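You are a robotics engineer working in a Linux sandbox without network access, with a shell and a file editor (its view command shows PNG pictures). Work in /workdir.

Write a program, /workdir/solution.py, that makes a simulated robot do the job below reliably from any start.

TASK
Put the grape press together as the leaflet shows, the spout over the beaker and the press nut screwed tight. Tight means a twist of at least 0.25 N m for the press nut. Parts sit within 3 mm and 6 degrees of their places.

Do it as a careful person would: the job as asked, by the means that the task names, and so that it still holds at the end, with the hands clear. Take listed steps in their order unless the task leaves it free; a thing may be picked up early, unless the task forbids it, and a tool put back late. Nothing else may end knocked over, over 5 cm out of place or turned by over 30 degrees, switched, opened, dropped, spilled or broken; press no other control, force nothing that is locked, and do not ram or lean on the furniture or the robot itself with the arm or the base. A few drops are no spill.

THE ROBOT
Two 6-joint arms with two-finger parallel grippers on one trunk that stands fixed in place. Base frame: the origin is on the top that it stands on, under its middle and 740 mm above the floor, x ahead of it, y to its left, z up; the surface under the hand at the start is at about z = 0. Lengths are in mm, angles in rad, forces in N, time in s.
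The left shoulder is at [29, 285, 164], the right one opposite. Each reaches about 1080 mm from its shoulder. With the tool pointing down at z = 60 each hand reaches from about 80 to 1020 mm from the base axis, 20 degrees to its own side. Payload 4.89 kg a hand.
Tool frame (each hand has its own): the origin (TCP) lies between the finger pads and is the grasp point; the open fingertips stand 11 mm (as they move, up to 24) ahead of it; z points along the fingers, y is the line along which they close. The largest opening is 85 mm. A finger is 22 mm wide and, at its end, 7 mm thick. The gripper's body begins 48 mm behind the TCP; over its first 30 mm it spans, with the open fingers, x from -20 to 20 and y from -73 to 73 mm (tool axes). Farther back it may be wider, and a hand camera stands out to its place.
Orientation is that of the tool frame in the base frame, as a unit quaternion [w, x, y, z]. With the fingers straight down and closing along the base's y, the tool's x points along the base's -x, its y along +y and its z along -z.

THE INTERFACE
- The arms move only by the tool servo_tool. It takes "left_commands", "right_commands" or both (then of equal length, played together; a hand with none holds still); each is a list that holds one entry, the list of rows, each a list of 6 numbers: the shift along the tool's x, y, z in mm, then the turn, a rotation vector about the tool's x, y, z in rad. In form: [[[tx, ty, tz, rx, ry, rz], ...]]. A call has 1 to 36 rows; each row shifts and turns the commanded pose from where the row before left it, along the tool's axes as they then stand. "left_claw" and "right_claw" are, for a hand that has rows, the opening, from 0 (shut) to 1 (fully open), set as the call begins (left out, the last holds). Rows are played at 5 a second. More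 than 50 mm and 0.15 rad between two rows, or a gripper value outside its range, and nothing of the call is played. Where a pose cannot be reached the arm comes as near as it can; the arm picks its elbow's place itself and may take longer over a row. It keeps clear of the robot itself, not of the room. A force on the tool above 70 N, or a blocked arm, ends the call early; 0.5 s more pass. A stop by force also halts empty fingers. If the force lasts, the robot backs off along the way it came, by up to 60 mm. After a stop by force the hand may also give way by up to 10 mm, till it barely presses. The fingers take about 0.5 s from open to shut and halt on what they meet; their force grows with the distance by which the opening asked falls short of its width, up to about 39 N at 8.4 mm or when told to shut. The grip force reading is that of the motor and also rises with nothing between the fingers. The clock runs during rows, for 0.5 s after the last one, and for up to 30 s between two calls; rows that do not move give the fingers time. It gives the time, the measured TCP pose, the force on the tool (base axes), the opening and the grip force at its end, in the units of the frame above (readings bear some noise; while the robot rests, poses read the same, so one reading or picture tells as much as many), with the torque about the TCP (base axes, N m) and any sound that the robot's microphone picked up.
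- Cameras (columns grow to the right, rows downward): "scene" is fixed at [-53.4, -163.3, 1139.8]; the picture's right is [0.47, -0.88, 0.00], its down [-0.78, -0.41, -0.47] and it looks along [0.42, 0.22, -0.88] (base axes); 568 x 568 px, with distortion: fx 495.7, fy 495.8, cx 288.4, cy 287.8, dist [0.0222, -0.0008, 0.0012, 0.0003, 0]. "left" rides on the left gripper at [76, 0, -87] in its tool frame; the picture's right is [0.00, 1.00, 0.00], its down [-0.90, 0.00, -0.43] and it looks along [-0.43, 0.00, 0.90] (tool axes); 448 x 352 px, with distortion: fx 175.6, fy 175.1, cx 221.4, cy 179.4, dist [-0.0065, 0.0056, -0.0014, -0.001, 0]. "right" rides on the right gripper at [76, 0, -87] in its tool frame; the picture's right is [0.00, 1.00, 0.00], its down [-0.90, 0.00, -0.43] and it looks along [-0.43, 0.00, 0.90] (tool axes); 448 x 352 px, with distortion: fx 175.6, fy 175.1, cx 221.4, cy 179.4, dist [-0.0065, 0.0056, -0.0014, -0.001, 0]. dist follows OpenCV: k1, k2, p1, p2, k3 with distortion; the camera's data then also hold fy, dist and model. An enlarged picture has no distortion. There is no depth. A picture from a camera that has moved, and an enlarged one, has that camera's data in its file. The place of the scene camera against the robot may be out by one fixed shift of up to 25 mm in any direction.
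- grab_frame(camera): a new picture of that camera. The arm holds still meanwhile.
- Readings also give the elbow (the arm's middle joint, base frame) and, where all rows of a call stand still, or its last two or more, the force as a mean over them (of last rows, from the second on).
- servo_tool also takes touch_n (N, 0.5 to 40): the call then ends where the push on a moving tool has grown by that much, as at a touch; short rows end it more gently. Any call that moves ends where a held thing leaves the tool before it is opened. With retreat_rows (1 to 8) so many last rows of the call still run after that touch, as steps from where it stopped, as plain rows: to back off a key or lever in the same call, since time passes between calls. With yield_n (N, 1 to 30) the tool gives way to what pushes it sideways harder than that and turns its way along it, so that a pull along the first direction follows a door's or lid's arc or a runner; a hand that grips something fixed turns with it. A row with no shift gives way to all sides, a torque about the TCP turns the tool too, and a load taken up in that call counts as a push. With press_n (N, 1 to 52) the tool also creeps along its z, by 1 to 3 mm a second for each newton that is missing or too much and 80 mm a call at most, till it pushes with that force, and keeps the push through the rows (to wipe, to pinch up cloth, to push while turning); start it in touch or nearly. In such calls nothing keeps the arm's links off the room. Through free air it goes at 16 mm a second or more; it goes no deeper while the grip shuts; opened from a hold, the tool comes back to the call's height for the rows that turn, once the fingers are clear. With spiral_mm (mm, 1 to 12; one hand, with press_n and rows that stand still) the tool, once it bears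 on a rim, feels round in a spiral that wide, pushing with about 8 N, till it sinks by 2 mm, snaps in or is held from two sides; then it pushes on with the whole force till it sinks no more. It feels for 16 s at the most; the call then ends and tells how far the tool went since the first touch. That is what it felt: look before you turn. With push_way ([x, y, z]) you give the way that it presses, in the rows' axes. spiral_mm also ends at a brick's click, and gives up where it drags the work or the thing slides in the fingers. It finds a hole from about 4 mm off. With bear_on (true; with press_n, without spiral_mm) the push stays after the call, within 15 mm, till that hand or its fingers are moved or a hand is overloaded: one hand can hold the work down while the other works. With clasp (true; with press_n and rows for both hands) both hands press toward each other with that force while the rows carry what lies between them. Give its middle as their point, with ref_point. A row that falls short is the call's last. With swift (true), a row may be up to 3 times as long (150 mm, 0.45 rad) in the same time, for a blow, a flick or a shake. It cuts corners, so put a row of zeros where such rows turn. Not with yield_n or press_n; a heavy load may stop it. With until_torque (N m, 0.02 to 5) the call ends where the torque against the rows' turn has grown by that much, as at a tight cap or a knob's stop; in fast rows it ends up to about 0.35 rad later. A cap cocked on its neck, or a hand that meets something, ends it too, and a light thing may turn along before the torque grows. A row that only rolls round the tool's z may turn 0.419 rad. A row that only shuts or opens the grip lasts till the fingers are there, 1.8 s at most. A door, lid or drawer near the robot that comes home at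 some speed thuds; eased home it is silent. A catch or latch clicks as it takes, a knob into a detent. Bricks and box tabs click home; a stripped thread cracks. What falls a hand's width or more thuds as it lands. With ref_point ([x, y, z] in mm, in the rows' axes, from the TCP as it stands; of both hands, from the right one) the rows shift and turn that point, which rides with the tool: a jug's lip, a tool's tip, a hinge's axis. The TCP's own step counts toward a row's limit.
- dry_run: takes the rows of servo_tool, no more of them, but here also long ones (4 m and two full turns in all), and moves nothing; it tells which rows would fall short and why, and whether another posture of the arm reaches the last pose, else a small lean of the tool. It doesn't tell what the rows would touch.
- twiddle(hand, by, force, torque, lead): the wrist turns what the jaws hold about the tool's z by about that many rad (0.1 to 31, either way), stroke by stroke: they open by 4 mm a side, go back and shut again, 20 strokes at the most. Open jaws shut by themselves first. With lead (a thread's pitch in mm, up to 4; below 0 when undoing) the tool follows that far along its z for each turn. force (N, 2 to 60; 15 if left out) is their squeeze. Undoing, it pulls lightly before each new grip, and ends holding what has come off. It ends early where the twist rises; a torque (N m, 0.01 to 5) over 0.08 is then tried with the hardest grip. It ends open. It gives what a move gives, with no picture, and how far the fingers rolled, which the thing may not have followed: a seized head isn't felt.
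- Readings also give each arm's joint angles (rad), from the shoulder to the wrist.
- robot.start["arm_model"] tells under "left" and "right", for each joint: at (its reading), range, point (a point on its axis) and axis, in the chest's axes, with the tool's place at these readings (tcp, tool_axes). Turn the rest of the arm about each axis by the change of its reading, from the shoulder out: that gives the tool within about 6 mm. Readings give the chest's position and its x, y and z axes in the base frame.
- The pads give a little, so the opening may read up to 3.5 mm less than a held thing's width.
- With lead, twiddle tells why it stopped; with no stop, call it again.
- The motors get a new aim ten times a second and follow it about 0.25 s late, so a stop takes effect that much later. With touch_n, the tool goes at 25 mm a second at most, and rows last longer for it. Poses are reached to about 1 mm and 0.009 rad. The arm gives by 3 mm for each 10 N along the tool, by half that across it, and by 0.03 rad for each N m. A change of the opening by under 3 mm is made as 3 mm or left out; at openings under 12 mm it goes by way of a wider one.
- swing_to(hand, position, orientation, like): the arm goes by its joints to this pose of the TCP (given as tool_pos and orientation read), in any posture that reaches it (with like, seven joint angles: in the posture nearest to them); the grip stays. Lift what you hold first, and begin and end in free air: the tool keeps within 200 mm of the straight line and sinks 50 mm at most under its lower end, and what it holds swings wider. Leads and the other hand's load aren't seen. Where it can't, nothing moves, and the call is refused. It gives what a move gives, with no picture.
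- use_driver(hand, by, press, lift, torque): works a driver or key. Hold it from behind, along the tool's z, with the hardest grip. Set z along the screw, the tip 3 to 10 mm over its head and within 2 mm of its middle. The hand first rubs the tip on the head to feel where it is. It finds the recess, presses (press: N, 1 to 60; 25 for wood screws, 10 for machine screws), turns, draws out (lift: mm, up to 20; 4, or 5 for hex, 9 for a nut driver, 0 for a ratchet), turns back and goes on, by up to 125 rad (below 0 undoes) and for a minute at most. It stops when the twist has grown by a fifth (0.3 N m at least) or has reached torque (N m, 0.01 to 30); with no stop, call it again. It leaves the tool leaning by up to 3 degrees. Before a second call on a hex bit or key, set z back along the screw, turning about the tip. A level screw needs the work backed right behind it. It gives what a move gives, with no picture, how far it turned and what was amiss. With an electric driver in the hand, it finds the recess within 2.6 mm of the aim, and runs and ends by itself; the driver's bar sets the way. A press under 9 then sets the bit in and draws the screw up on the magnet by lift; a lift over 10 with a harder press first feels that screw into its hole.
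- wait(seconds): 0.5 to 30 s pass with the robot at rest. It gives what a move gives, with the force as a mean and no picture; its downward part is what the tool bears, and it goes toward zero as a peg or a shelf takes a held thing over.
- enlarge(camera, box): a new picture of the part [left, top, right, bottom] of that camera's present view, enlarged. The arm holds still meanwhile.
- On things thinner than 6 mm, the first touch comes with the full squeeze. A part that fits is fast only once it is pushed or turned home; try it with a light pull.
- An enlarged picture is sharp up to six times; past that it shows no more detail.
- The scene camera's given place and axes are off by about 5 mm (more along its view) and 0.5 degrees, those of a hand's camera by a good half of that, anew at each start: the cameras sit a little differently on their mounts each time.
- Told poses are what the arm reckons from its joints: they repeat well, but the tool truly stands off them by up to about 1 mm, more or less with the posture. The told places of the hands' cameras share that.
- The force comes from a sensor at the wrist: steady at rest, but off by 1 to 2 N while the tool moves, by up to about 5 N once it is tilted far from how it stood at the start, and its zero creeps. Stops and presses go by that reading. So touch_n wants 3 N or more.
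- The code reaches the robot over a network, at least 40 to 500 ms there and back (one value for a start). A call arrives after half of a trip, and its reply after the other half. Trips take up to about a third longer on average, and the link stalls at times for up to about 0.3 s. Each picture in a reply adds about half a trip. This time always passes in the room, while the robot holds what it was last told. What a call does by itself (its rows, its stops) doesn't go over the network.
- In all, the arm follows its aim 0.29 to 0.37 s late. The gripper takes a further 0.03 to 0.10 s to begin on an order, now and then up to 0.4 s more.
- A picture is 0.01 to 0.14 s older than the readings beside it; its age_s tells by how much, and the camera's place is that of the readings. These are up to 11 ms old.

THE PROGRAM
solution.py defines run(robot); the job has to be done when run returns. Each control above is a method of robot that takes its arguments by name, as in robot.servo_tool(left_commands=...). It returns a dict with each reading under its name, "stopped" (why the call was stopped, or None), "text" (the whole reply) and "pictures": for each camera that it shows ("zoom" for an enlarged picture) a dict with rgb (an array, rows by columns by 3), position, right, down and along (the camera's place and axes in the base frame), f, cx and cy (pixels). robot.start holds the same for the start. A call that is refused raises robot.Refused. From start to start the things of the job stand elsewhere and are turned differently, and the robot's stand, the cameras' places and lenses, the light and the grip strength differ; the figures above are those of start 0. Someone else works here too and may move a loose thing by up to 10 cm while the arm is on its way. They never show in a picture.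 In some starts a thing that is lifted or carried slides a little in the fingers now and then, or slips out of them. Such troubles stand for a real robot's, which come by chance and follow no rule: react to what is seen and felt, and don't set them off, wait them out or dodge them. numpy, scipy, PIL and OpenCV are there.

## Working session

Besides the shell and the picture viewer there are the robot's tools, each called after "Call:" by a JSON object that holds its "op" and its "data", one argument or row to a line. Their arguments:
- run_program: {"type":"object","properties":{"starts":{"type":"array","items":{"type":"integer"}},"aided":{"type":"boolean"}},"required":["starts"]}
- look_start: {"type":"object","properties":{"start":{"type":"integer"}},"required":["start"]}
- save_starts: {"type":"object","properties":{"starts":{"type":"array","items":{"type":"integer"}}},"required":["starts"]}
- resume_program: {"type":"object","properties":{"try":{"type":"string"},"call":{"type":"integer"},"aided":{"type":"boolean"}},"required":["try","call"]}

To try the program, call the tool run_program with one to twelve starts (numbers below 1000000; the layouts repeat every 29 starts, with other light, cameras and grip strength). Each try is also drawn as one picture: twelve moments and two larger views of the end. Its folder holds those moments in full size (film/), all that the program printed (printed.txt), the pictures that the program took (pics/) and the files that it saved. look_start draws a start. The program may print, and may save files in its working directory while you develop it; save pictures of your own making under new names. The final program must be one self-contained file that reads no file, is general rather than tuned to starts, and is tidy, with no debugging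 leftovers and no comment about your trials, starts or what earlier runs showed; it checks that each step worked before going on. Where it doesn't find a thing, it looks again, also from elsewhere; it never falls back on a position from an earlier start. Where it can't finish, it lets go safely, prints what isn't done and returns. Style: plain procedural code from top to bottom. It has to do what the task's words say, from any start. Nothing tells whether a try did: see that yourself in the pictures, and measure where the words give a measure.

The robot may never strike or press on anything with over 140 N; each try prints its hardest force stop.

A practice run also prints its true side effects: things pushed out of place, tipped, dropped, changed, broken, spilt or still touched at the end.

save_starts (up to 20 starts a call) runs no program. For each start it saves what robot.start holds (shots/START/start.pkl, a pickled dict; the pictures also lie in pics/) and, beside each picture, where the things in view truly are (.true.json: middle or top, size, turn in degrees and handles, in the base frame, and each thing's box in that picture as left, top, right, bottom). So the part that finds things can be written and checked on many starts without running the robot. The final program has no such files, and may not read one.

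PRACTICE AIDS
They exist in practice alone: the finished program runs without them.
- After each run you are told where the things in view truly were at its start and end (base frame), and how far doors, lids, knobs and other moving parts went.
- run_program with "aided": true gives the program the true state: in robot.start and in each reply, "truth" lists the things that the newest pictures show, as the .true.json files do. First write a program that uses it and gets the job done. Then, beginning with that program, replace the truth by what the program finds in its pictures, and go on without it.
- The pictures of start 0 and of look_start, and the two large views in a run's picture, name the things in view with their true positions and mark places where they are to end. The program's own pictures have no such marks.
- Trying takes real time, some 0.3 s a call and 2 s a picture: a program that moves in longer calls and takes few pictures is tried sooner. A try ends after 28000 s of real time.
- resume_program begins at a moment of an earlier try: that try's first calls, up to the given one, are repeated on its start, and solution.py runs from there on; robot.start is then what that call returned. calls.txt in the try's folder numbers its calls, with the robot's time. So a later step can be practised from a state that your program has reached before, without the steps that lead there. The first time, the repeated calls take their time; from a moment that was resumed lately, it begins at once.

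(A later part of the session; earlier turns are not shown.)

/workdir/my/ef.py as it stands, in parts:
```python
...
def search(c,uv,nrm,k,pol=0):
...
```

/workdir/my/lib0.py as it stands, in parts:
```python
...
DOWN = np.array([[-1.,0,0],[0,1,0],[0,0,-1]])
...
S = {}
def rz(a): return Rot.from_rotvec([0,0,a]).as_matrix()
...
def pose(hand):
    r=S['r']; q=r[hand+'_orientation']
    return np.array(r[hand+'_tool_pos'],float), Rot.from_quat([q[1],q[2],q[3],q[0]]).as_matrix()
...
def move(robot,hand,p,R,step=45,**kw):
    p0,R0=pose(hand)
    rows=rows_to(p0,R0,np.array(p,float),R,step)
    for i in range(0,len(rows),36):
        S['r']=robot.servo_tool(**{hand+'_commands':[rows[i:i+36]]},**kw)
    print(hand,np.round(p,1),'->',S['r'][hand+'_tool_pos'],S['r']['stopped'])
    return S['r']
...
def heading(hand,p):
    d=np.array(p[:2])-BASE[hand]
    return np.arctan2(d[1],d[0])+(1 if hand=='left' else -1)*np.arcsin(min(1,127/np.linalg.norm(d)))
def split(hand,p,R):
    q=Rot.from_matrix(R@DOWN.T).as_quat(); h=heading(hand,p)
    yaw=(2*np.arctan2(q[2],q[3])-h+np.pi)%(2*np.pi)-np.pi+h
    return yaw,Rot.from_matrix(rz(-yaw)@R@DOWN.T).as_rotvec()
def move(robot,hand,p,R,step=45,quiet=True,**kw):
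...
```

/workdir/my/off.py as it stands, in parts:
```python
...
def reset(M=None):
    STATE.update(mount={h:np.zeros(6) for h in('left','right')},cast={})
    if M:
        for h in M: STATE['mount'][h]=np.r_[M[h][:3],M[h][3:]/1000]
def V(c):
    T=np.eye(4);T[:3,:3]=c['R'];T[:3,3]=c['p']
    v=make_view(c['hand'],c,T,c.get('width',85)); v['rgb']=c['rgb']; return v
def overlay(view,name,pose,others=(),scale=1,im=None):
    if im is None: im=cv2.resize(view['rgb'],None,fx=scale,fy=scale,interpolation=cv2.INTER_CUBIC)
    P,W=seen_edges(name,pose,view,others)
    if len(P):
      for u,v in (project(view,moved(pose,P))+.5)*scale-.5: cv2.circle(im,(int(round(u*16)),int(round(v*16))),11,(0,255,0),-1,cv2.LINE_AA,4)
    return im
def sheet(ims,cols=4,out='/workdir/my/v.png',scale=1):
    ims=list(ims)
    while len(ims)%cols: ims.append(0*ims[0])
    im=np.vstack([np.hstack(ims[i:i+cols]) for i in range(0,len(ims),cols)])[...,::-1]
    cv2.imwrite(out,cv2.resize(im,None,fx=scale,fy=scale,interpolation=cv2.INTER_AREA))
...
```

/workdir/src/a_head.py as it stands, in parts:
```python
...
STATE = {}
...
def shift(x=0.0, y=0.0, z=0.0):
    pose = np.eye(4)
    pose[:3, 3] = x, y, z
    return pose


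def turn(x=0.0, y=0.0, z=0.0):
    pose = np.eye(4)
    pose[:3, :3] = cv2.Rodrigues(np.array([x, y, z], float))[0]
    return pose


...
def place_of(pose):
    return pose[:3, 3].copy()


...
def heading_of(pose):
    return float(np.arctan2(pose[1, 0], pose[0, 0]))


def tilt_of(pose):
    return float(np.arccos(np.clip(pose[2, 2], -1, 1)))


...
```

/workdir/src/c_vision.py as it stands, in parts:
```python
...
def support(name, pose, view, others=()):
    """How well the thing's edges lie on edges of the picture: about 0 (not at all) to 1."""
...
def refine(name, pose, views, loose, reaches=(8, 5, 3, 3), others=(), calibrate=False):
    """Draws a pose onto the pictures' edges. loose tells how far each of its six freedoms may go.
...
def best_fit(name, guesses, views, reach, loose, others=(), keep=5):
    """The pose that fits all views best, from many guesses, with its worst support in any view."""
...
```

View /workdir/start0/pics/000_scene.png

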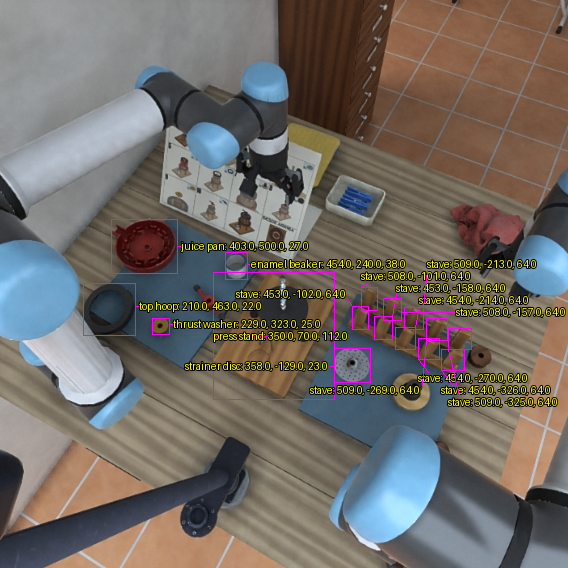

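View /workdir/my/v1.png

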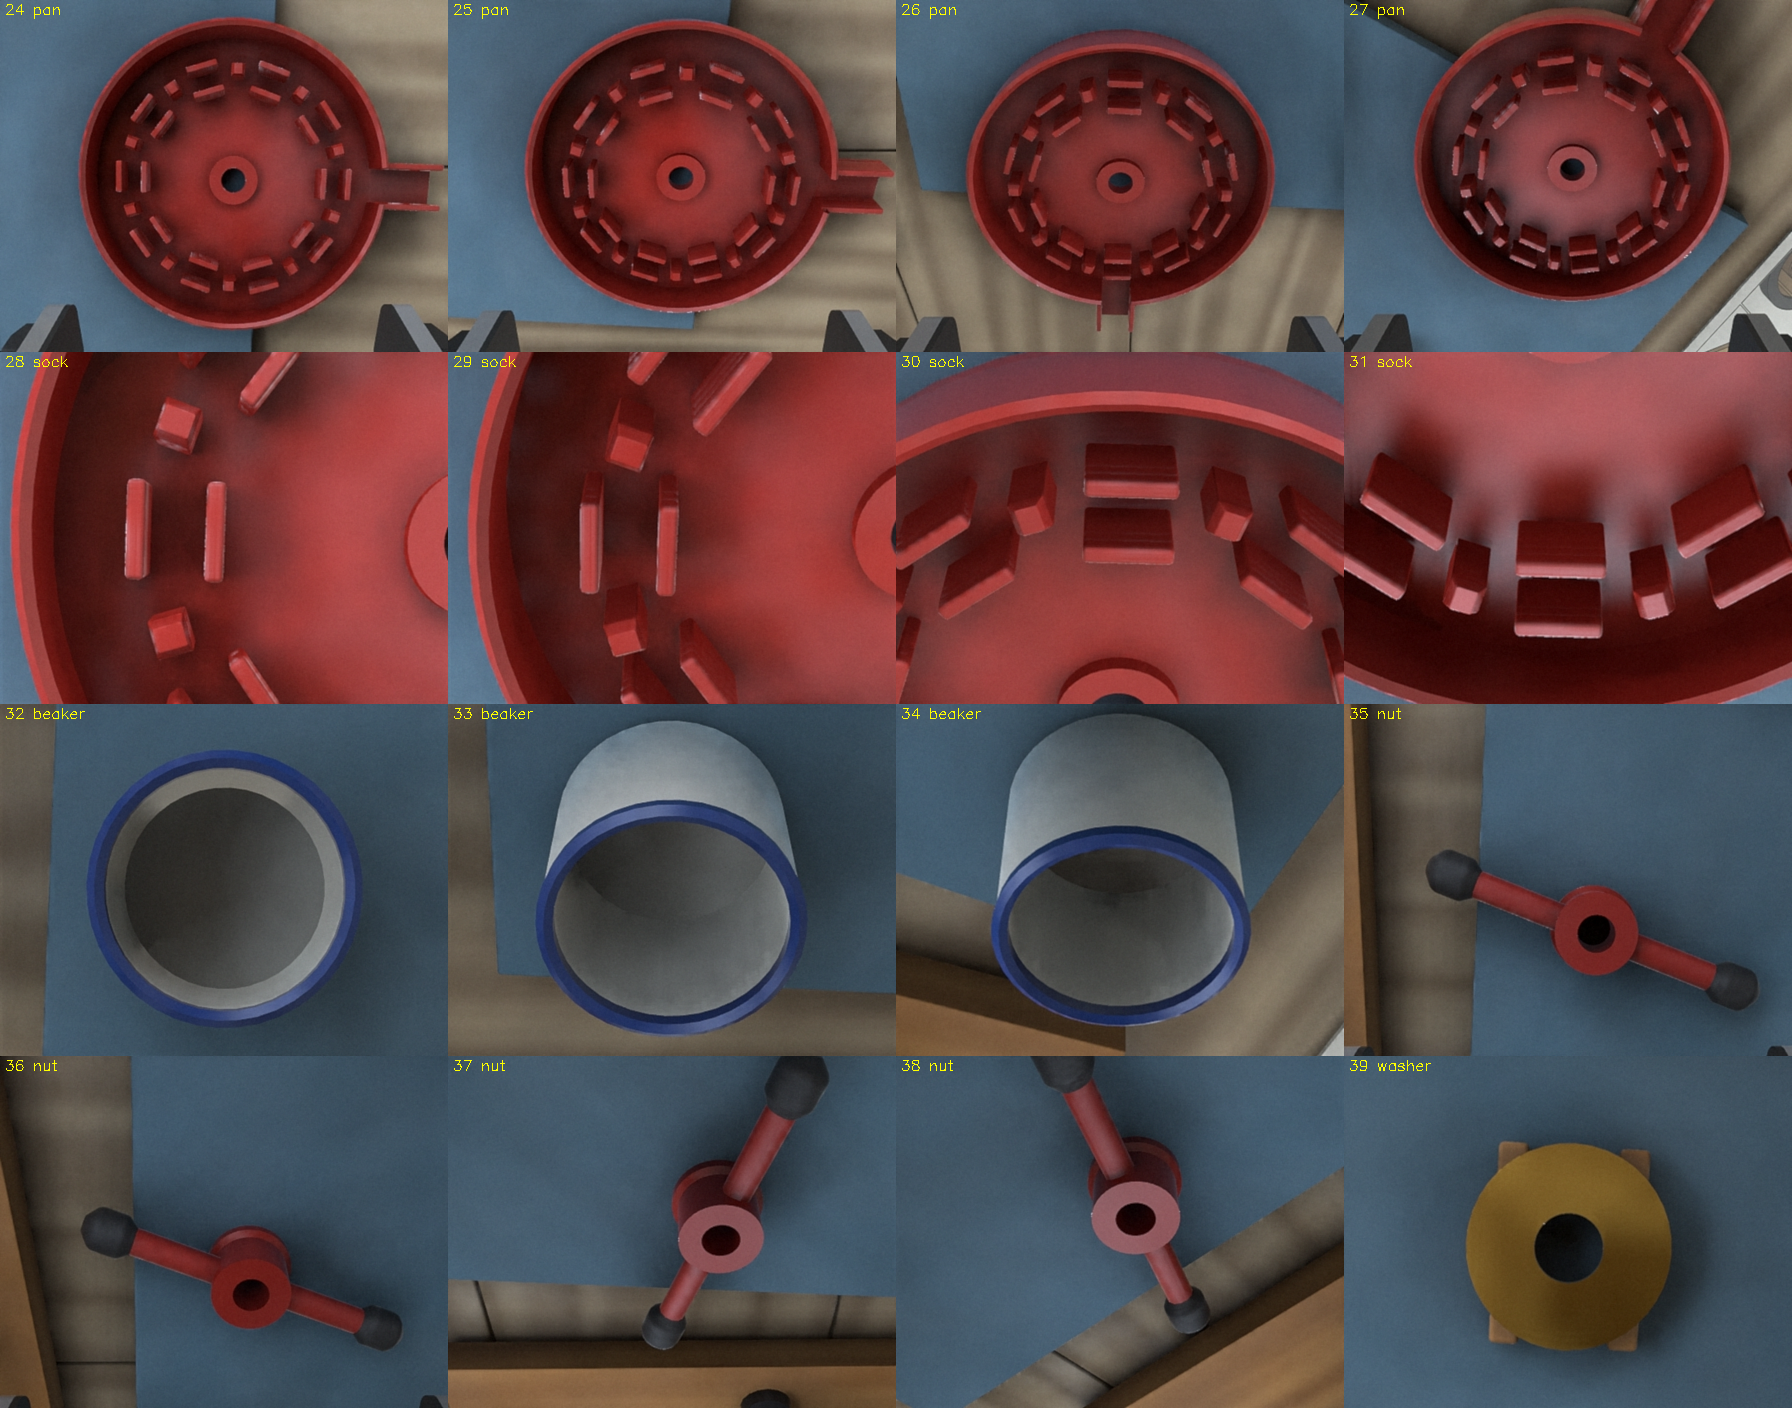

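View /workdir/my/v2.png

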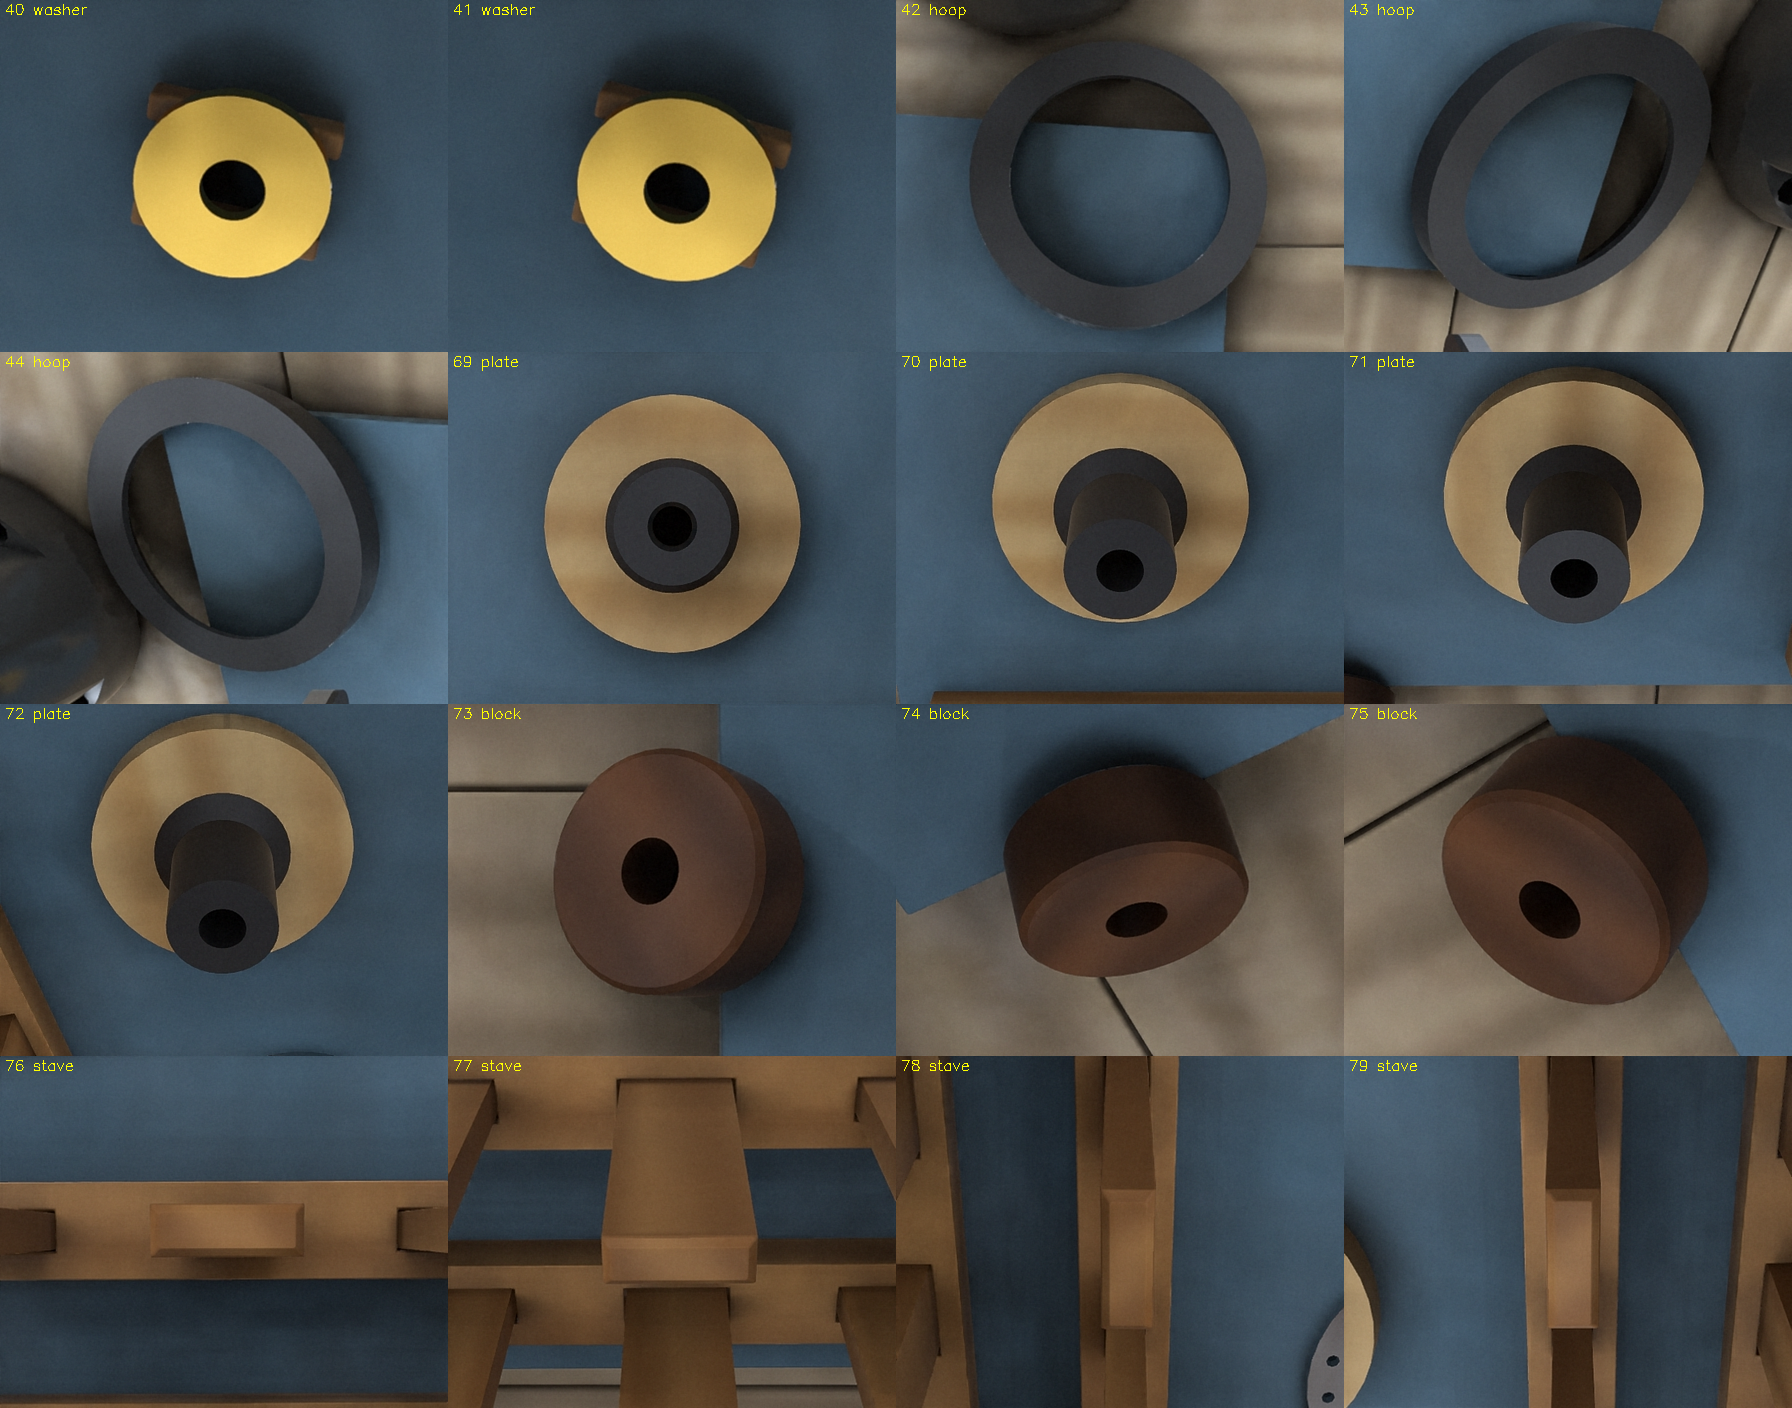

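```bash
cd /workdir && python3 -c "
import pickle,numpy as np
np.set_printoptions(precision=0,suppress=True)
L=pickle.load(open('runs/008_start0/log.pkl','rb'))
for i,c in enumerate(L): print(i,c['tag'],c['hand'][0],c['p'],round(c['f']),end=' | ')
print(pickle.load(open('my/M8.pkl','rb')))
"; cat runs/008_start0/solution.py | tail -45
```

```text
0 cal l [390.  70. 269.] 496 | 1 tip l [390.  70. 269.] 1048 | 2 rec l [390.  70. 269.] 1043 | 3 cal l [390.  70. 270.] 500 | 4 tip l [390.  70. 270.] 1043 | 5 rec l [390.  70. 270.] 1045 | 6 cal l [390.  70. 270.] 500 | 7 tip l [390.  70. 270.] 1043 | 8 rec l [390.  70. 270.] 979 | 9 cal l [390.  70. 270.] 496 | 10 tip l [390.  70. 270.] 1048 | 11 rec l [390.  70. 270.] 1043 | 12 cal l [300.  70. 290.] 608 | 13 tip l [300.  70. 290.] 1038 | 14 rec l [300.  70. 290.] 1049 | 15 cal l [451.  70. 290.] 485 | 16 tip l [451.  70. 290.] 1045 | 17 rec l [451.  70. 290.] 936 | 18 cal l [390. 150. 290.] 535 | 19 tip l [390. 150. 290.] 1048 | 20 rec l [390. 150. 290.] 1028 | 21 cal l [390. -10. 290.] 535 | 22 tip l [390. -10. 290.] 1040 | 23 rec l [390. -10. 290.] 1028 | 24 pan l [448. 481. 151.] 446 | 25 pan l [395. 480. 166.] 462 | 26 pan l [403. 443. 178.] 492 | 27 pan l [392. 501. 173.] 479 | 28 sock l [448. 440.  90.] 1045 | 29 sock l [417. 440. 107.] 1048 | 30 sock l [404. 442. 117.] 1049 | 31 sock l [403. 439. 116.] 1048 | 32 beaker l [499. 240. 139.] 994 | 33 beaker l [445. 240. 155.] 1021 | 34 beaker l [441. 275. 161.] 1045 | 35 nut l [367. 240. 118.] 578 | 36 nut l [326. 240. 126.] 573 | 37 nut l [322. 269. 138.] 619 | 38 nut l [342. 260. 136.] 616 | 39 washer l [274. 323. 119.] 1045 | 40 washer l [255. 331. 130.] 1049 | 41 washer l [254. 330. 130.] 1045 | 42 hoop l [279. 463. 171.] 610 | 43 hoop l [340. 476. 153.] 525 | 44 hoop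 l [341. 462. 157.] 535 | 45 cal r [389.  70. 270.] 496 | 46 tip r [389.  70. 270.] 1048 | 47 rec r [389.  70. 270.] 1045 | 48 cal r [390.  70. 270.] 496 | 49 tip r [390.  70. 270.] 1048 | 50 rec r [390.  70. 270.] 964 | 51 cal r [390.  70. 270.] 496 | 52 tip r [390.  70. 270.] 1048 | 53 rec r [390.  70. 270.] 1045 | 54 cal r [390.  70. 270.] 497 | 55 tip r [390.  70. 270.] 1043 | 56 rec r [390.  70. 270.] 1043 | 57 cal r [300.  69. 290.] 603 | 58 tip r [300.  69. 290.] 1038 | 59 rec r [300.  69. 290.] 1045 | 60 cal r [450.  70. 290.] 482 | 61 tip r [450.  70. 290.] 1045 | 62 rec r [450.  70. 290.] 940 | 63 cal r [390. 150. 290.] 531 | 64 tip r [390. 150. 290.] 1042 | 65 rec r [390. 150. 290.] 1022 | 66 cal r [390. -11. 290.] 533 | 67 tip r [390. -11. 290.] 1040 | 68 rec r [390. -11. 290.] 1028 | 69 plate r [ 402. -274.  164.] 733 | 70 plate r [ 344. -274.  182.] 760 | 71 plate r [ 359. -237.  192.] 810 | 72 plate r [ 350. -312.  192.] 819 | 73 block r [ 321. -375.  130.] 1045 | 74 block r [ 271. -357.  150.] 1045 | 75 block r [ 272. -371.  150.] 1045 | 76 stave r [ 498. -214.  184.] 1045 | 77 stave r [ 460. -215.  193.] 1045 | 78 stave r [ 454. -207.  193.] 1045 | 79 stave r [ 454. -221.  193.] 1045 | {'left': array([ 4., -0., -7., -2.,  2.,  4.]), 'right': array([-0., -1., -0., -0., -2., -4.])}
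        p,R=cam_pose(np.array(T)+c[:3],T,yaw)
        p,R=cam_pose(np.array(T)+c[:3],np.array(T)-R[:,0]*0.15*np.linalg.norm(c[:3]),yaw)
        move(robot,hand,p,R)
        view(robot,hand,T,rad,tag)
def run(robot):
    S['r']=robot.start
    move(robot,'right',[400,-300,380],DOWN)
    SP=np.array([390,70.,0])
    for hand in ('left','right'):
        move(robot,hand,[390,70,330],DOWN)
        h=heading(hand,SP)
        for yaw in (-2.3,-0.8,0.8,2.3):
            move(robot,hand,[390,70,270],rz(h+yaw)@DOWN,quiet=False)
            view(robot,hand,[390,70,110],90,'cal')
            view(robot,hand,[390,70,215],15,'tip')
            view(robot,hand,[290,70,40],50,'rec')
        for d in ((-90,0),(60,0),(0,80),(0,-80)):
            move(robot,hand,[390+d[0],70+d[1],290],DOWN,quiet=False)
            view(robot,hand,[390,70,110],90,'cal')
            view(robot,hand,[390,70,215],15,'tip')
            view(robot,hand,[290,70,40],50,'rec')
        if hand=='left':
            for k in range(3):
                S['r']=robot.servo_tool(left_commands=[[[0]*6]]); print('zero',pose(hand)[0])
            for k in range(5):
                S['r']=robot.servo_tool(left_commands=[[[0.3,0,0,0,0,0]]]); print('small',pose(hand)[0])
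            for k in range(5):
                S['r']=robot.servo_tool(left_commands=[[[-1,0,0,0,0,0],[0]*6]]); print('one',pose(hand)[0])
            for k in range(3):
                move(robot,hand,[390,70,270],DOWN,quiet=False)
            move(robot,hand,[390,300,330],DOWN)
            orbit(robot,hand,[403,480,27],90,'pan',[(0,0,230,0),(-90,0,220),(0,-130,220),(-50,100,220)])
            orbit(robot,hand,[403,440,27],25,'sock',[(0,0,170,0),(-70,0,160),(0,-90,160),(0,90,160)])
            move(robot,hand,[390,300,250],DOWN)
            orbit(robot,hand,[454,240,45],35,'beaker',[(0,0,200,0),(-100,0,180),(-50,130,170)])
            orbit(robot,hand,[322,240,25],60,'nut',[(0,0,200,0),(-80,0,180),(0,130,170),(90,90,170)])
            orbit(robot,hand,[229,323,25],30,'washer',[(0,0,200,0),(80,80,180),(100,-60,170)])
            orbit(robot,hand,[210,463,22],75,'hoop',[(40,0,260,0),(130,-60,220,np.pi/2),(130,80,220,-np.pi/2)])
            move(robot,hand,[390,350,350],DOWN)
    move(robot,hand,[390,-200,330],DOWN)
    orbit(robot,hand,[359,-274,40],55,'plate',[(0,0,230,0),(-100,0,220),(0,130,220),(-30,-130,220)])
    orbit(robot,hand,[261,-375,21],35,'block',[(30,0,220,0),(50,100,200),(60,-100,200)])
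    move(robot,hand,[390,-200,330],DOWN)
    orbit(robot,hand,[454,-214,100],30,'stave',[(0,0,190,0),(-80,0,170),(0,-80,170),(0,80,170)])
    save()
```

```bash
cd /workdir && cat > my/t12.py <<'E'
exec(open('my/off.py').read())
L=pickle.load(open('runs/008_start0/log.pkl','rb'))
def show(n,p,s=None): print(n,place_of(p),'tilt',np.degrees(tilt_of(p)).round(2),'yaw',np.degrees(heading_of(p)).round(2),s)
reset()
for hand,o in (('left',0),('right',45)):
  for sel in (range(8),(0,1,2,3),(0,2,4),(0,1,3,4),(1,2,4,5)):
    STATE['mount'][hand]=np.zeros(6)
    t=time.time()
    cal=[V(L[o+3*i]) for i in sel]; tip=[V(L[o+3*i+1]) for i in sel]
    p=shift(393,73,0)@turn(z=0.02)
    loose=[10,10,.5,1e-3,1e-3,.1]
    p=refine('stand',p,cal,loose,(24,16,10,6,4,3),calibrate=True)
    m1=STATE['mount'][hand]*[1,1,1,1000,1000,1000]
    p=refine('stand',p,cal+tip,loose,(8,5,3,3),calibrate=True)
    show(hand,p); print('   ',m1,STATE['mount'][hand]*[1,1,1,1000,1000,1000],np.array([support('stand',p,v) for v in cal+tip]).min().round(2),round(time.time()-t,1))
E
python3 my/t12.py
```

```text
left [389.85  69.42  -0.01] tilt 0.03 yaw -0.0 None
    [ 3.77 -0.44 -6.4  -2.81  3.1   2.23] [ 3.87 -0.46 -6.41 -2.92  3.03  2.81] 0.64 0.8
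left [389.93  69.51  -0.07] tilt 0.02 yaw 0.15 None
    [ 3.79 -0.59 -6.37 -2.45  3.27  0.2 ] [ 3.78 -0.64 -6.2  -2.49  3.38  0.06] 0.73 0.4
left [389.9   69.4   -0.08] tilt 0.02 yaw 0.17 None
    [ 3.77 -0.86 -6.44 -2.8   3.5  -1.55] [ 3.87 -0.82 -6.42 -2.85  3.31 -0.58] 0.65 0.3
left [389.99  69.5   -0.09] tilt 0.01 yaw 0.24 None
    [ 3.81 -0.85 -6.41 -2.7   3.42 -2.1 ] [ 3.85 -0.85 -6.33 -2.85  3.45 -1.42] 0.57 0.4
left [390.04  69.27  -0.05] tilt 0.04 yaw -0.02 None
    [ 3.65 -0.44 -6.09 -2.95  2.7   2.92] [ 3.95 -0.35 -6.18 -2.67  2.12  3.38] 0.64 0.4
right [390.71  70.58  -0.14] tilt 0.13 yaw -0.1 None
    [-0.58 -1.06  0.28 -1.88 -1.82 -0.94] [-0.51 -1.07  0.32 -1.93 -1.78 -0.87] 0.28 0.7
right [390.73  70.65  -0.14] tilt 0.12 yaw -0.22 None
    [-0.46 -1.06  0.18 -2.07 -2.13  0.9 ] [-0.55 -1.11  0.4  -2.16 -1.74  0.87] 0.7 0.4
right [390.67  70.68  -0.01] tilt 0.14 yaw 0.2 None
    [-0.42 -1.47  0.13 -1.47 -2.36 -4.76] [-0.35 -1.69  0.09 -1.67 -2.31 -6.42] 0.66 0.3
right [390.74  70.7   -0.1 ] tilt 0.13 yaw 0.1 None
    [-0.38 -1.26  0.23 -2.02 -2.41 -2.76] [-0.46 -1.45  0.25 -2.01 -1.85 -4.68] 0.56 0.4
right [390.4   70.44  -0.04] tilt 0.08 yaw -0.13 None
    [-0.62 -0.94  0.2  -1.99 -1.19  0.99] [-0.51 -1.04  0.24 -2.21 -1.27  0.68] 0.39 0.4
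```

```bash
cd /workdir && cat > my/t13.py <<'E'
exec(open('my/off.py').read())
L=pickle.load(open('runs/008_start0/log.pkl','rb'))
def show(n,p,s=None): print(n,place_of(p),'tilt',np.degrees(tilt_of(p)).round(2),'yaw',np.degrees(heading_of(p)).round(2),s)
reset({'left':np.array([3.87,-0.46,-6.41,-2.92,3.03,2.81]),'right':np.array([-0.5,-1.07,0.32,-1.9,-1.8,-1])})
ims=[]
def tilts(a): return [np.eye(4)]+[turn(t*np.cos(k*np.pi/4),t*np.sin(k*np.pi/4)) for t in a for k in range(8)]
for n,idx,p,G in (('pan',(24,25),(405,483,14),[turn(z=a) for a in np.arange(24)*np.pi/12]),
  ('beaker',(32,33),(450,244,14),tilts([.25,.5])),('nut',(35,36),(322,240,14),[turn(z=a) for a in np.arange(18)*np.pi/18]),
  ('washer',(39,40),(232,320,22),tilts([.25])),('hoop',(42,43),(213,460,12),tilts([.2])),('plate',(69,70),(355,-270,14),tilts([.25])),('block',(73,74),(261,-375,10),tilts([.25,.5])),
  ('stave',(76,77),(456,-212,14),[turn(z=np.pi/2)])):
    t=time.time(); vs=[V(L[i]) for i in idx]
    q,s=best_fit(n,[shift(*p)@g for g in G],vs,12,[15,15,15,.3,.3,.3])
    show(n,q,(round(s,2),round(time.time()-t,2)))
    ims+=[overlay(v,n,q) for v in vs]
sheet(ims)
E
python3 my/t13.py
```

```text
pan [403.36 484.97  13.68] tilt 0.12 yaw 88.68 (0.8, 0.5)
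beaker [454.62 239.78  11.79] tilt 0.81 yaw -8.34 (0.47, 0.4)
nut [333.49 252.39  -4.93] tilt 8.28 yaw 60.17 (0.15, 0.32)
washer [229.43 322.66  21.65] tilt 0.34 yaw 3.01 (0.89, 0.24)
hoop [212.07 461.91  13.09] tilt 12.03 yaw 12.66 (0.84, 0.44)
plate [ 359.11 -274.22   15.29] tilt 0.17 yaw 0.78 (0.77, 0.34)
block [ 261.25 -369.24   12.35] tilt 29.61 yaw -4.19 (0.66, 0.38)
stave [ 451.26 -214.34   14.86] tilt 1.61 yaw 90.02 (0.67, 0.08)
```

View /workdir/my/v.png

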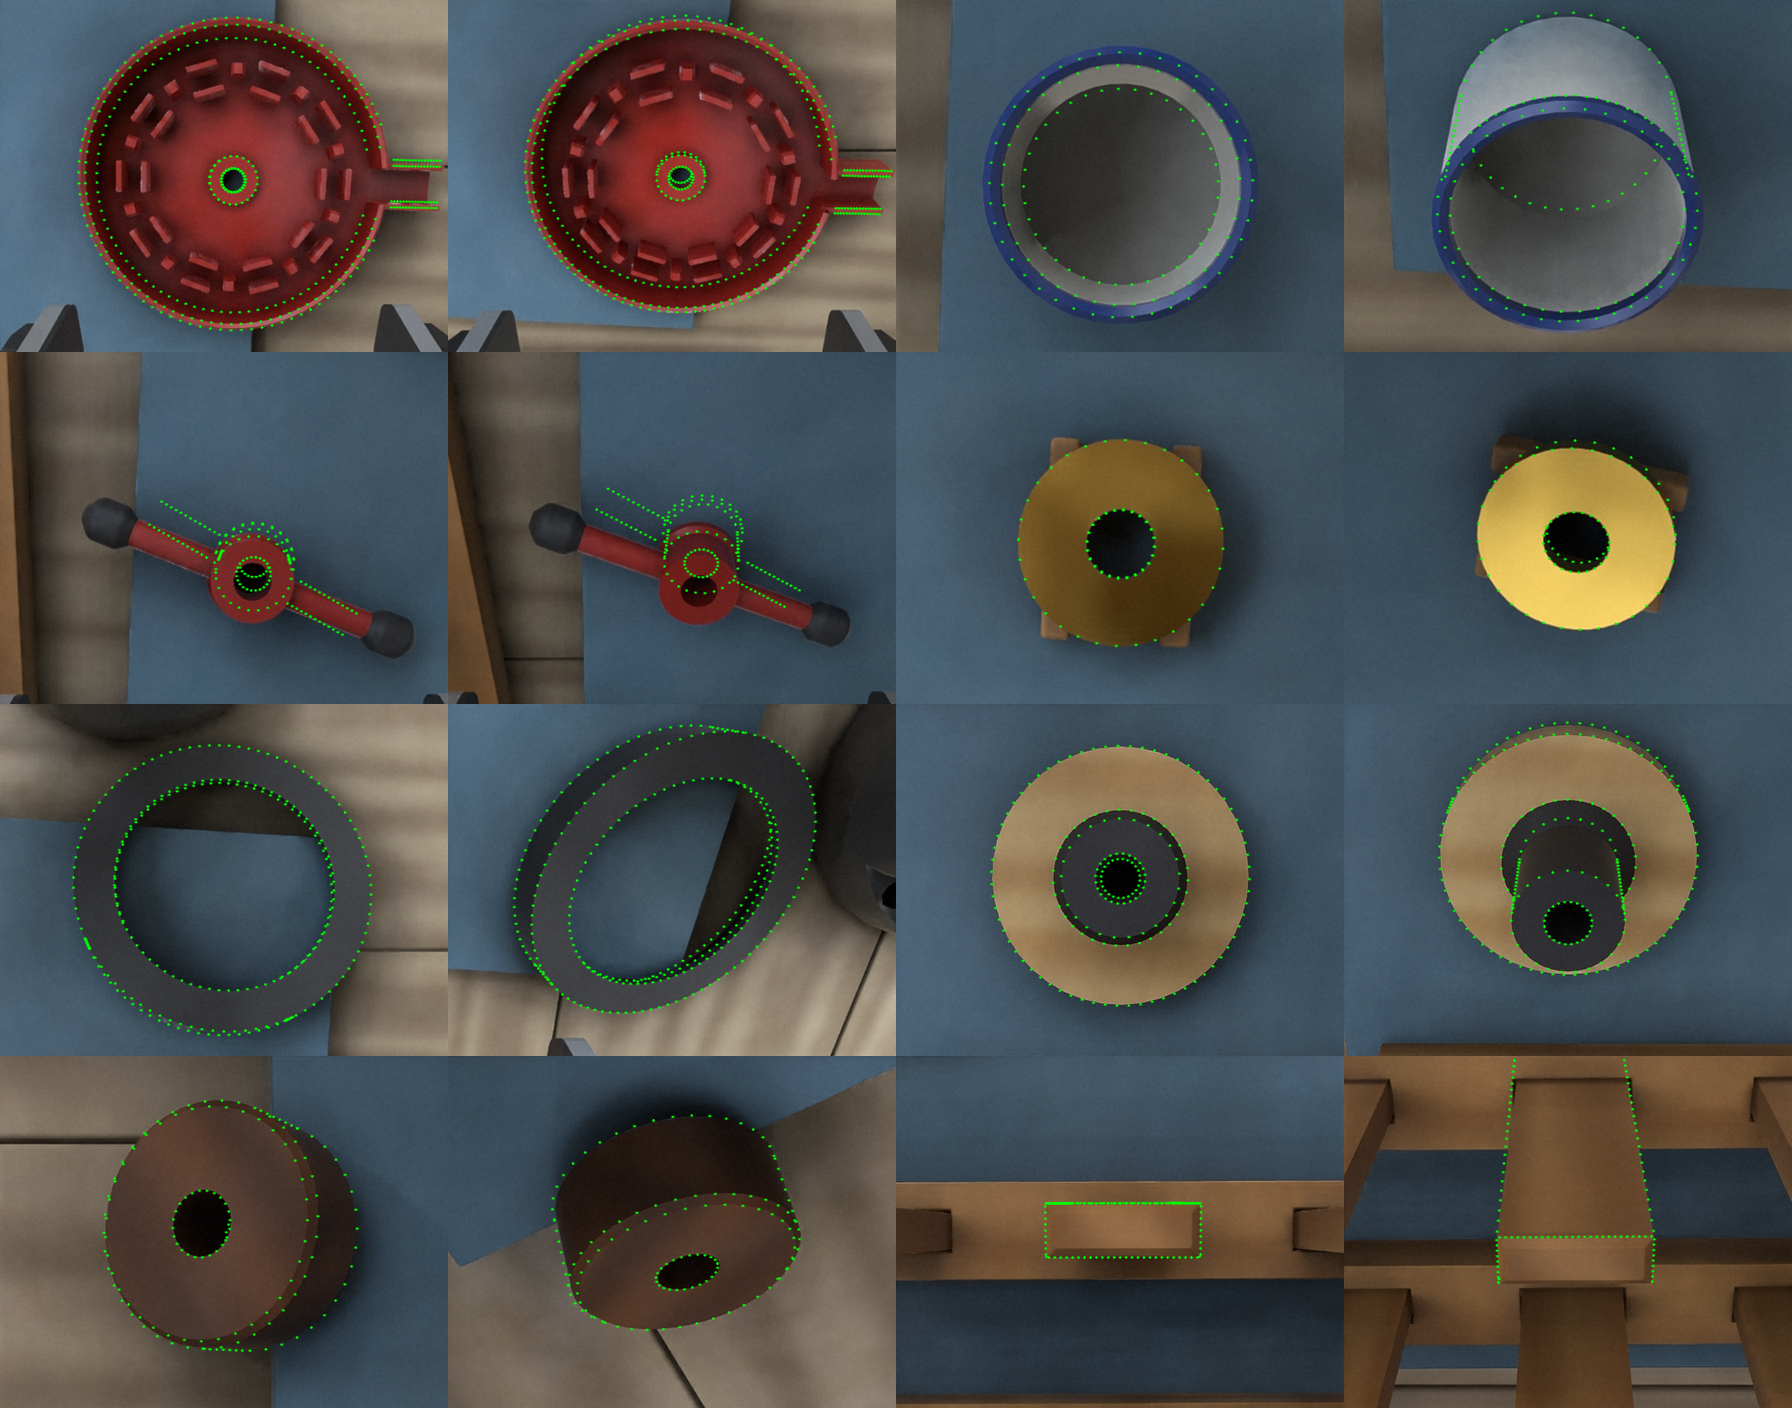

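```bash
cd /workdir && cat my/lib0.py > solution.py && cat >> solution.py <<'E'
def brief(r): return {k:v for k,v in r.items() if k!='pictures' and not k.startswith('right') and not k.startswith('chest') and k not in('text','left_elbow','left_joint angles')}
def run(robot):
    S['r']=robot.start
    f=open('out.txt','w')
    for rows in ([[0,0,-100,0,0,0],[100,0,0,0,0,0]],[[0,0,-100,0,0,0],[430,230,0,0,0,0],[0,0,300,0,0,0]],[[0,0,0,0,0,1.5],[0,0,0,0,0,1.5],[0,0,0,0,0,1.]],[[100,-450,0,0,0,0],[-100,-50,0,0,0,0]]):
        print(robot.dry_run(left_commands=[rows]),file=f)
    move(robot,'left',[300,380,200],DOWN,left_claw=0)
    move(robot,'left',[300,380,50],DOWN)
    for st,tn in ((1,3),(2,4),(5,5)):
        r=robot.servo_tool(left_commands=[[[0,0,st,0,0,0]]*20],touch_n=tn); S['r']=r
        print(r['text'] if st==1 else '',brief(r),file=f)
        r=robot.wait(seconds=.5); print(brief(r),file=f)
        r=robot.servo_tool(left_commands=[[[0,0,-10,0,0,0],[0]*6]]); print(r['left_tool_pos'],r['left_wrist_force'],r['time_s'],file=f)
    f.close()
E
```

```text
(no output)
```

Call:
{"op": "run_program", "data": {
  "starts": [0]
}}

```text
start 0: the program ran to its end; ended at 20 s after 15 calls; force stops 0; side effects: none; picture: runs/010_start0/film.png
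truly, at the start (base frame, mm): press stand middle [350.0, 70.0, 112.0], turned -90.0 degrees; juice pan middle [403.0, 500.0, 27.0], turned 178.0 degrees; top hoop middle [210.0, 463.0, 22.0], turned -22.0 degrees; enamel beaker middle [454.0, 240.0, 38.0], turned -94.0 degrees; thrust washer middle [229.0, 323.0, 25.0], turned -94.0 degrees; stave middle [453.0, -102.0, 64.0], turned -90.0 degrees; stave middle [453.0, -158.0, 64.0], turned -90.0 degrees; stave middle [454.0, -214.0, 64.0], turned -90.0 degrees; stave middle [454.0, -270.0, 64.0], turned -90.0 degrees; stave middle [454.0, -326.0, 64.0], turned -90.0 degrees; stave middle [508.0, -101.0, 64.0], turned -90.0 degrees; stave middle [508.0, -157.0, 64.0], turned -90.0 degrees; stave middle [509.0, -213.0, 64.0], turned -90.0 degrees; stave middle [509.0, -269.0, 64.0], turned -90.0 degrees; stave middle [509.0, -325.0, 64.0], turned -90.0 degrees; strainer disc middle [358.0, -129.0, 23.0], turned -90.0 degrees
truly, at the end (base frame, mm): press stand middle [350.0, 70.0, 112.0], turned -90.0 degrees; juice pan middle [403.0, 500.0, 27.0], turned 178.0 degrees; top hoop middle [210.0, 464.0, 22.0], turned -22.0 degrees; enamel beaker middle [454.0, 240.0, 38.0], turned -94.0 degrees; thrust washer middle [229.0, 323.0, 25.0], turned -94.0 degrees; stave middle [453.0, -102.0, 64.0], turned -90.0 degrees; stave middle [453.0, -158.0, 64.0], turned -90.0 degrees; stave middle [454.0, -214.0, 64.0], turned -90.0 degrees; stave middle [454.0, -270.0, 64.0], turned -90.0 degrees; stave middle [454.0, -326.0, 64.0], turned -90.0 degrees; stave middle [508.0, -101.0, 64.0], turned -90.0 degrees; stave middle [508.0, -157.0, 64.0], turned -90.0 degrees; stave middle [509.0, -213.0, 64.0], turned -90.0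 degrees; stave middle [509.0, -269.0, 64.0], turned -90.0 degrees; stave middle [509.0, -325.0, 64.0], turned -90.0 degrees; strainer disc middle [358.0, -129.0, 23.0], turned -90.0 degrees
```

```bash
cd /workdir && cat $(ls -d runs/* | tail -1)/out.txt
```

```text
{'stopped': None, 'text': 'every row is in reach', 'every row is in reach': '', 'pictures': {}}
{'stopped': None, 'text': "left hand would fall short: row 2, 3 (row 2: the arm would meet the robot's body; short by 104.0 mm and 0.0 rad; no clear posture reaches the last pose from here)", 'left hand would fall short': "row 2, 3 (row 2: the arm would meet the robot's body; short by 104.0 mm and 0.0 rad; no clear posture reaches the last pose from here)", 'pictures': {}}
{'stopped': None, 'text': 'left hand would fall short: row 3 (row 3: joint 6 at its end (1 is at the shoulder); short by 1.0 mm and 0.716 rad; another posture of the arm reaches the last pose)', 'left hand would fall short': 'row 3 (row 3: joint 6 at its end (1 is at the shoulder); short by 1.0 mm and 0.716 rad; another posture of the arm reaches the last pose)', 'pictures': {}}
{'stopped': None, 'text': 'left hand would fall short: row 1, 2 (row 1: the arm would meet the other arm; short by 30.0 mm and 0.0 rad; no clear posture reaches the last pose from here; it does with the tool turned by [-0.524, 0.0, 0.0] rad about the base axes)', 'left hand would fall short': 'row 1, 2 (row 1: the arm would meet the other arm; short by 30.0 mm and 0.0 rad; no clear posture reaches the last pose from here; it does with the tool turned by [-0.524, 0.0, 0.0] rad about the base axes)', 'pictures': {}}
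time_s: 8.8
left_tool_pos: [299.7, 381.0, 37.7]
left_orientation: [0.0, -0.001, 1.0, -0.001]
left_wrist_force: [0.3, 0.2, 0.6]
left_moment: [-0.02, 0.02, 0.0]
left_gripper_width: 0.0
left_gripper_force: 31.6
left_joint angles: [-0.424, -0.449, 0.0, 2.77, 2.32, 1.569, -0.424]
left_elbow: [-105.0, 337.9, 547.1]
right_tool_pos: [534.4, -337.2, 316.6]
right_orientation: [0.001, 0.001, 1.0, 0.0]
right_wrist_force: [0.0, -0.4, 0.1]
right_moment: [0.06, -0.01, -0.01]
right_gripper_width: 85.1
right_gripper_force: 0.0
right_joint angles: [-0.11, -0.068, 0.0, 1.714, 1.648, 1.571, -0.108]
right_elbow: [31.9, -410.0, 588.0]
left joints allow a turn about the tool's z of: [2.618, -3.491]
chest position: [-0.3, -0.2, 164.1]
chest axes: [[1.0, 0.0, 0.0], [0.0, 1.0, 0.0], [0.0, 0.0, 1.0]]
stopped in row 15 (left hand): the force on the tool changed by as much as was asked; the commanded pose now lies on the row's line, as far along as the tool got {'stopped': "stopped in row 15 (left hand): the force on the tool changed by as much as was asked; the commanded pose now lies on the row's line, as far along as the tool got", 'time_s': 8.8, 'left_tool_pos': [299.7, 381.0, 37.7], 'left_orientation': [0.0, -0.001, 1.0, -0.001], 'left_wrist_force': [0.3, 0.2, 0.6], 'left_moment': [-0.02, 0.02, 0.0], 'left_gripper_width': 0.0, 'left_gripper_force': 31.6, "left joints allow a turn about the tool's z of": [2.618, -3.491], 'stopped in row 15 (left hand)': "the force on the tool changed by as much as was asked; the commanded pose now lies on the row's line, as far along as the tool got"}
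{'stopped': None, 'time_s': 10.0, 'left_tool_pos': [299.6, 381.0, 37.7], 'left_orientation': [0.0, -0.001, 1.0, -0.001], 'left_wrist_force': [0.0, 0.6, 0.6], 'left_mean force': [0.13, 0.48, 0.64], 'left_moment': [-0.08, 0.0, -0.01], 'left_gripper_width': 0.0, 'left_gripper_force': 31.1}
[299.6, 381.0, 48.3] [-0.2, 0.0, -1.0] 11.2
 {'stopped': "stopped in row 7 (left hand): the force on the tool changed by as much as was asked; the commanded pose now lies on the row's line, as far along as the tool got", 'time_s': 13.3, 'left_tool_pos': [300.1, 381.0, 37.9], 'left_orientation': [0.0, -0.001, 1.0, -0.001], 'left_wrist_force': [-0.4, 0.0, 0.6], 'left_moment': [0.02, -0.1, 0.01], 'left_gripper_width': 0.0, 'left_gripper_force': 31.8, "left joints allow a turn about the tool's z of": [2.618, -3.491], 'stopped in row 7 (left hand)': "the force on the tool changed by as much as was asked; the commanded pose now lies on the row's line, as far along as the tool got"}
{'stopped': None, 'time_s': 14.5, 'left_tool_pos': [300.0, 381.0, 37.9], 'left_orientation': [0.0, -0.001, 1.0, -0.001], 'left_wrist_force': [-1.0, 0.2, 0.6], 'left_mean force': [-0.47, 0.09, 0.55], 'left_moment': [-0.01, -0.14, 0.0], 'left_gripper_width': 0.0, 'left_gripper_force': 30.9}
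[299.6, 380.9, 48.2] [-0.6, -0.1, -0.4] 15.8
 {'stopped': "stopped in row 4 (left hand): the force on the tool changed by as much as was asked; the commanded pose now lies on the row's line, as far along as the tool got", 'time_s': 17.3, 'left_tool_pos': [299.9, 381.1, 37.9], 'left_orientation': [0.0, -0.001, 1.0, -0.001], 'left_wrist_force': [0.4, 0.7, 1.2], 'left_moment': [-0.07, 0.02, 0.0], 'left_gripper_width': 0.0, 'left_gripper_force': 31.4, 'left hand out of reach, approached as far as the arm can': "row 4 (row 4: the arm would meet the robot's body; short by 5.0 mm and 0.0 rad)", "left joints allow a turn about the tool's z of": [2.618, -3.491], 'stopped in row 4 (left hand)': "the force on the tool changed by as much as was asked; the commanded pose now lies on the row's line, as far along as the tool got"}
{'stopped': None, 'time_s': 18.5, 'left_tool_pos': [299.8, 381.0, 37.9], 'left_orientation': [0.0, -0.001, 1.0, -0.001], 'left_wrist_force': [-0.2, 0.7, 0.9], 'left_mean force': [0.09, 0.62, 0.67], 'left_moment': [-0.08, -0.02, 0.0], 'left_gripper_width': 0.0, 'left_gripper_force': 31.4}
[299.7, 380.9, 48.0] [-0.3, 1.0, -0.5] 19.7
```

```bash
cd /workdir && cat my/lib0.py > solution.py && cat >> solution.py <<'E'
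import re
def run(robot):
    S['r']=robot.start
    f=open('out.txt','w')
    move(robot,'right',[400,-330,380],DOWN)
    move(robot,'left',[400,380,380],DOWN,left_claw=0.3)
    for hand,P in (('left',[(450,400),(300,380),(265,463),(229,323),(240,316),(185,350),(210,520),(185,581),(230,581)]),('right',[(136,-295),(200,-300),(230,-420)])):
      for x,y in P:
        o=f'{x},{y} h{heading(hand,[x,y]):.1f}: '
        for dy in (-2.6,-2,-1.3,-.6,0,.6,1.3,2,2.6):
            p0,R0=pose(hand); p=np.array([x,y,360.]); R=rz(heading(hand,p)+dy)@DOWN
            y0,s0=split(hand,p0,R0); y1,s1=split(hand,p,R); n=6; rows=[];Ra=R0
            for i in range(1,n+1):
                Rb=rz(y0+(y1-y0)*i/n)@Rot.from_rotvec(s0+(s1-s0)*i/n).as_matrix()@DOWN
                rows.append([*map(float,Ra.T@(p-p0)/n),*map(float,Rot.from_matrix(Ra.T@Rb).as_rotvec())]); Ra=Rb
            Z=[360,300,250,200,150,120,100,80,60,50,45,40,35,30,25,20]
            rows+=[[0,0,a-b,0,0,0] for a,b in zip(Z,Z[1:])]
            t=robot.dry_run(**{hand+'_commands':[rows]})['text']
            m=re.search(r'\(row (\d+): ([^;]*)',t)
            o+=('ok' if not m else f"{Z[int(m[1])-n] if int(m[1])>=n else 'way'}{m[2].split()[-1][0]}")+' '
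        print(o,file=f)
    f.close()
E
```

```text
(no output)
```

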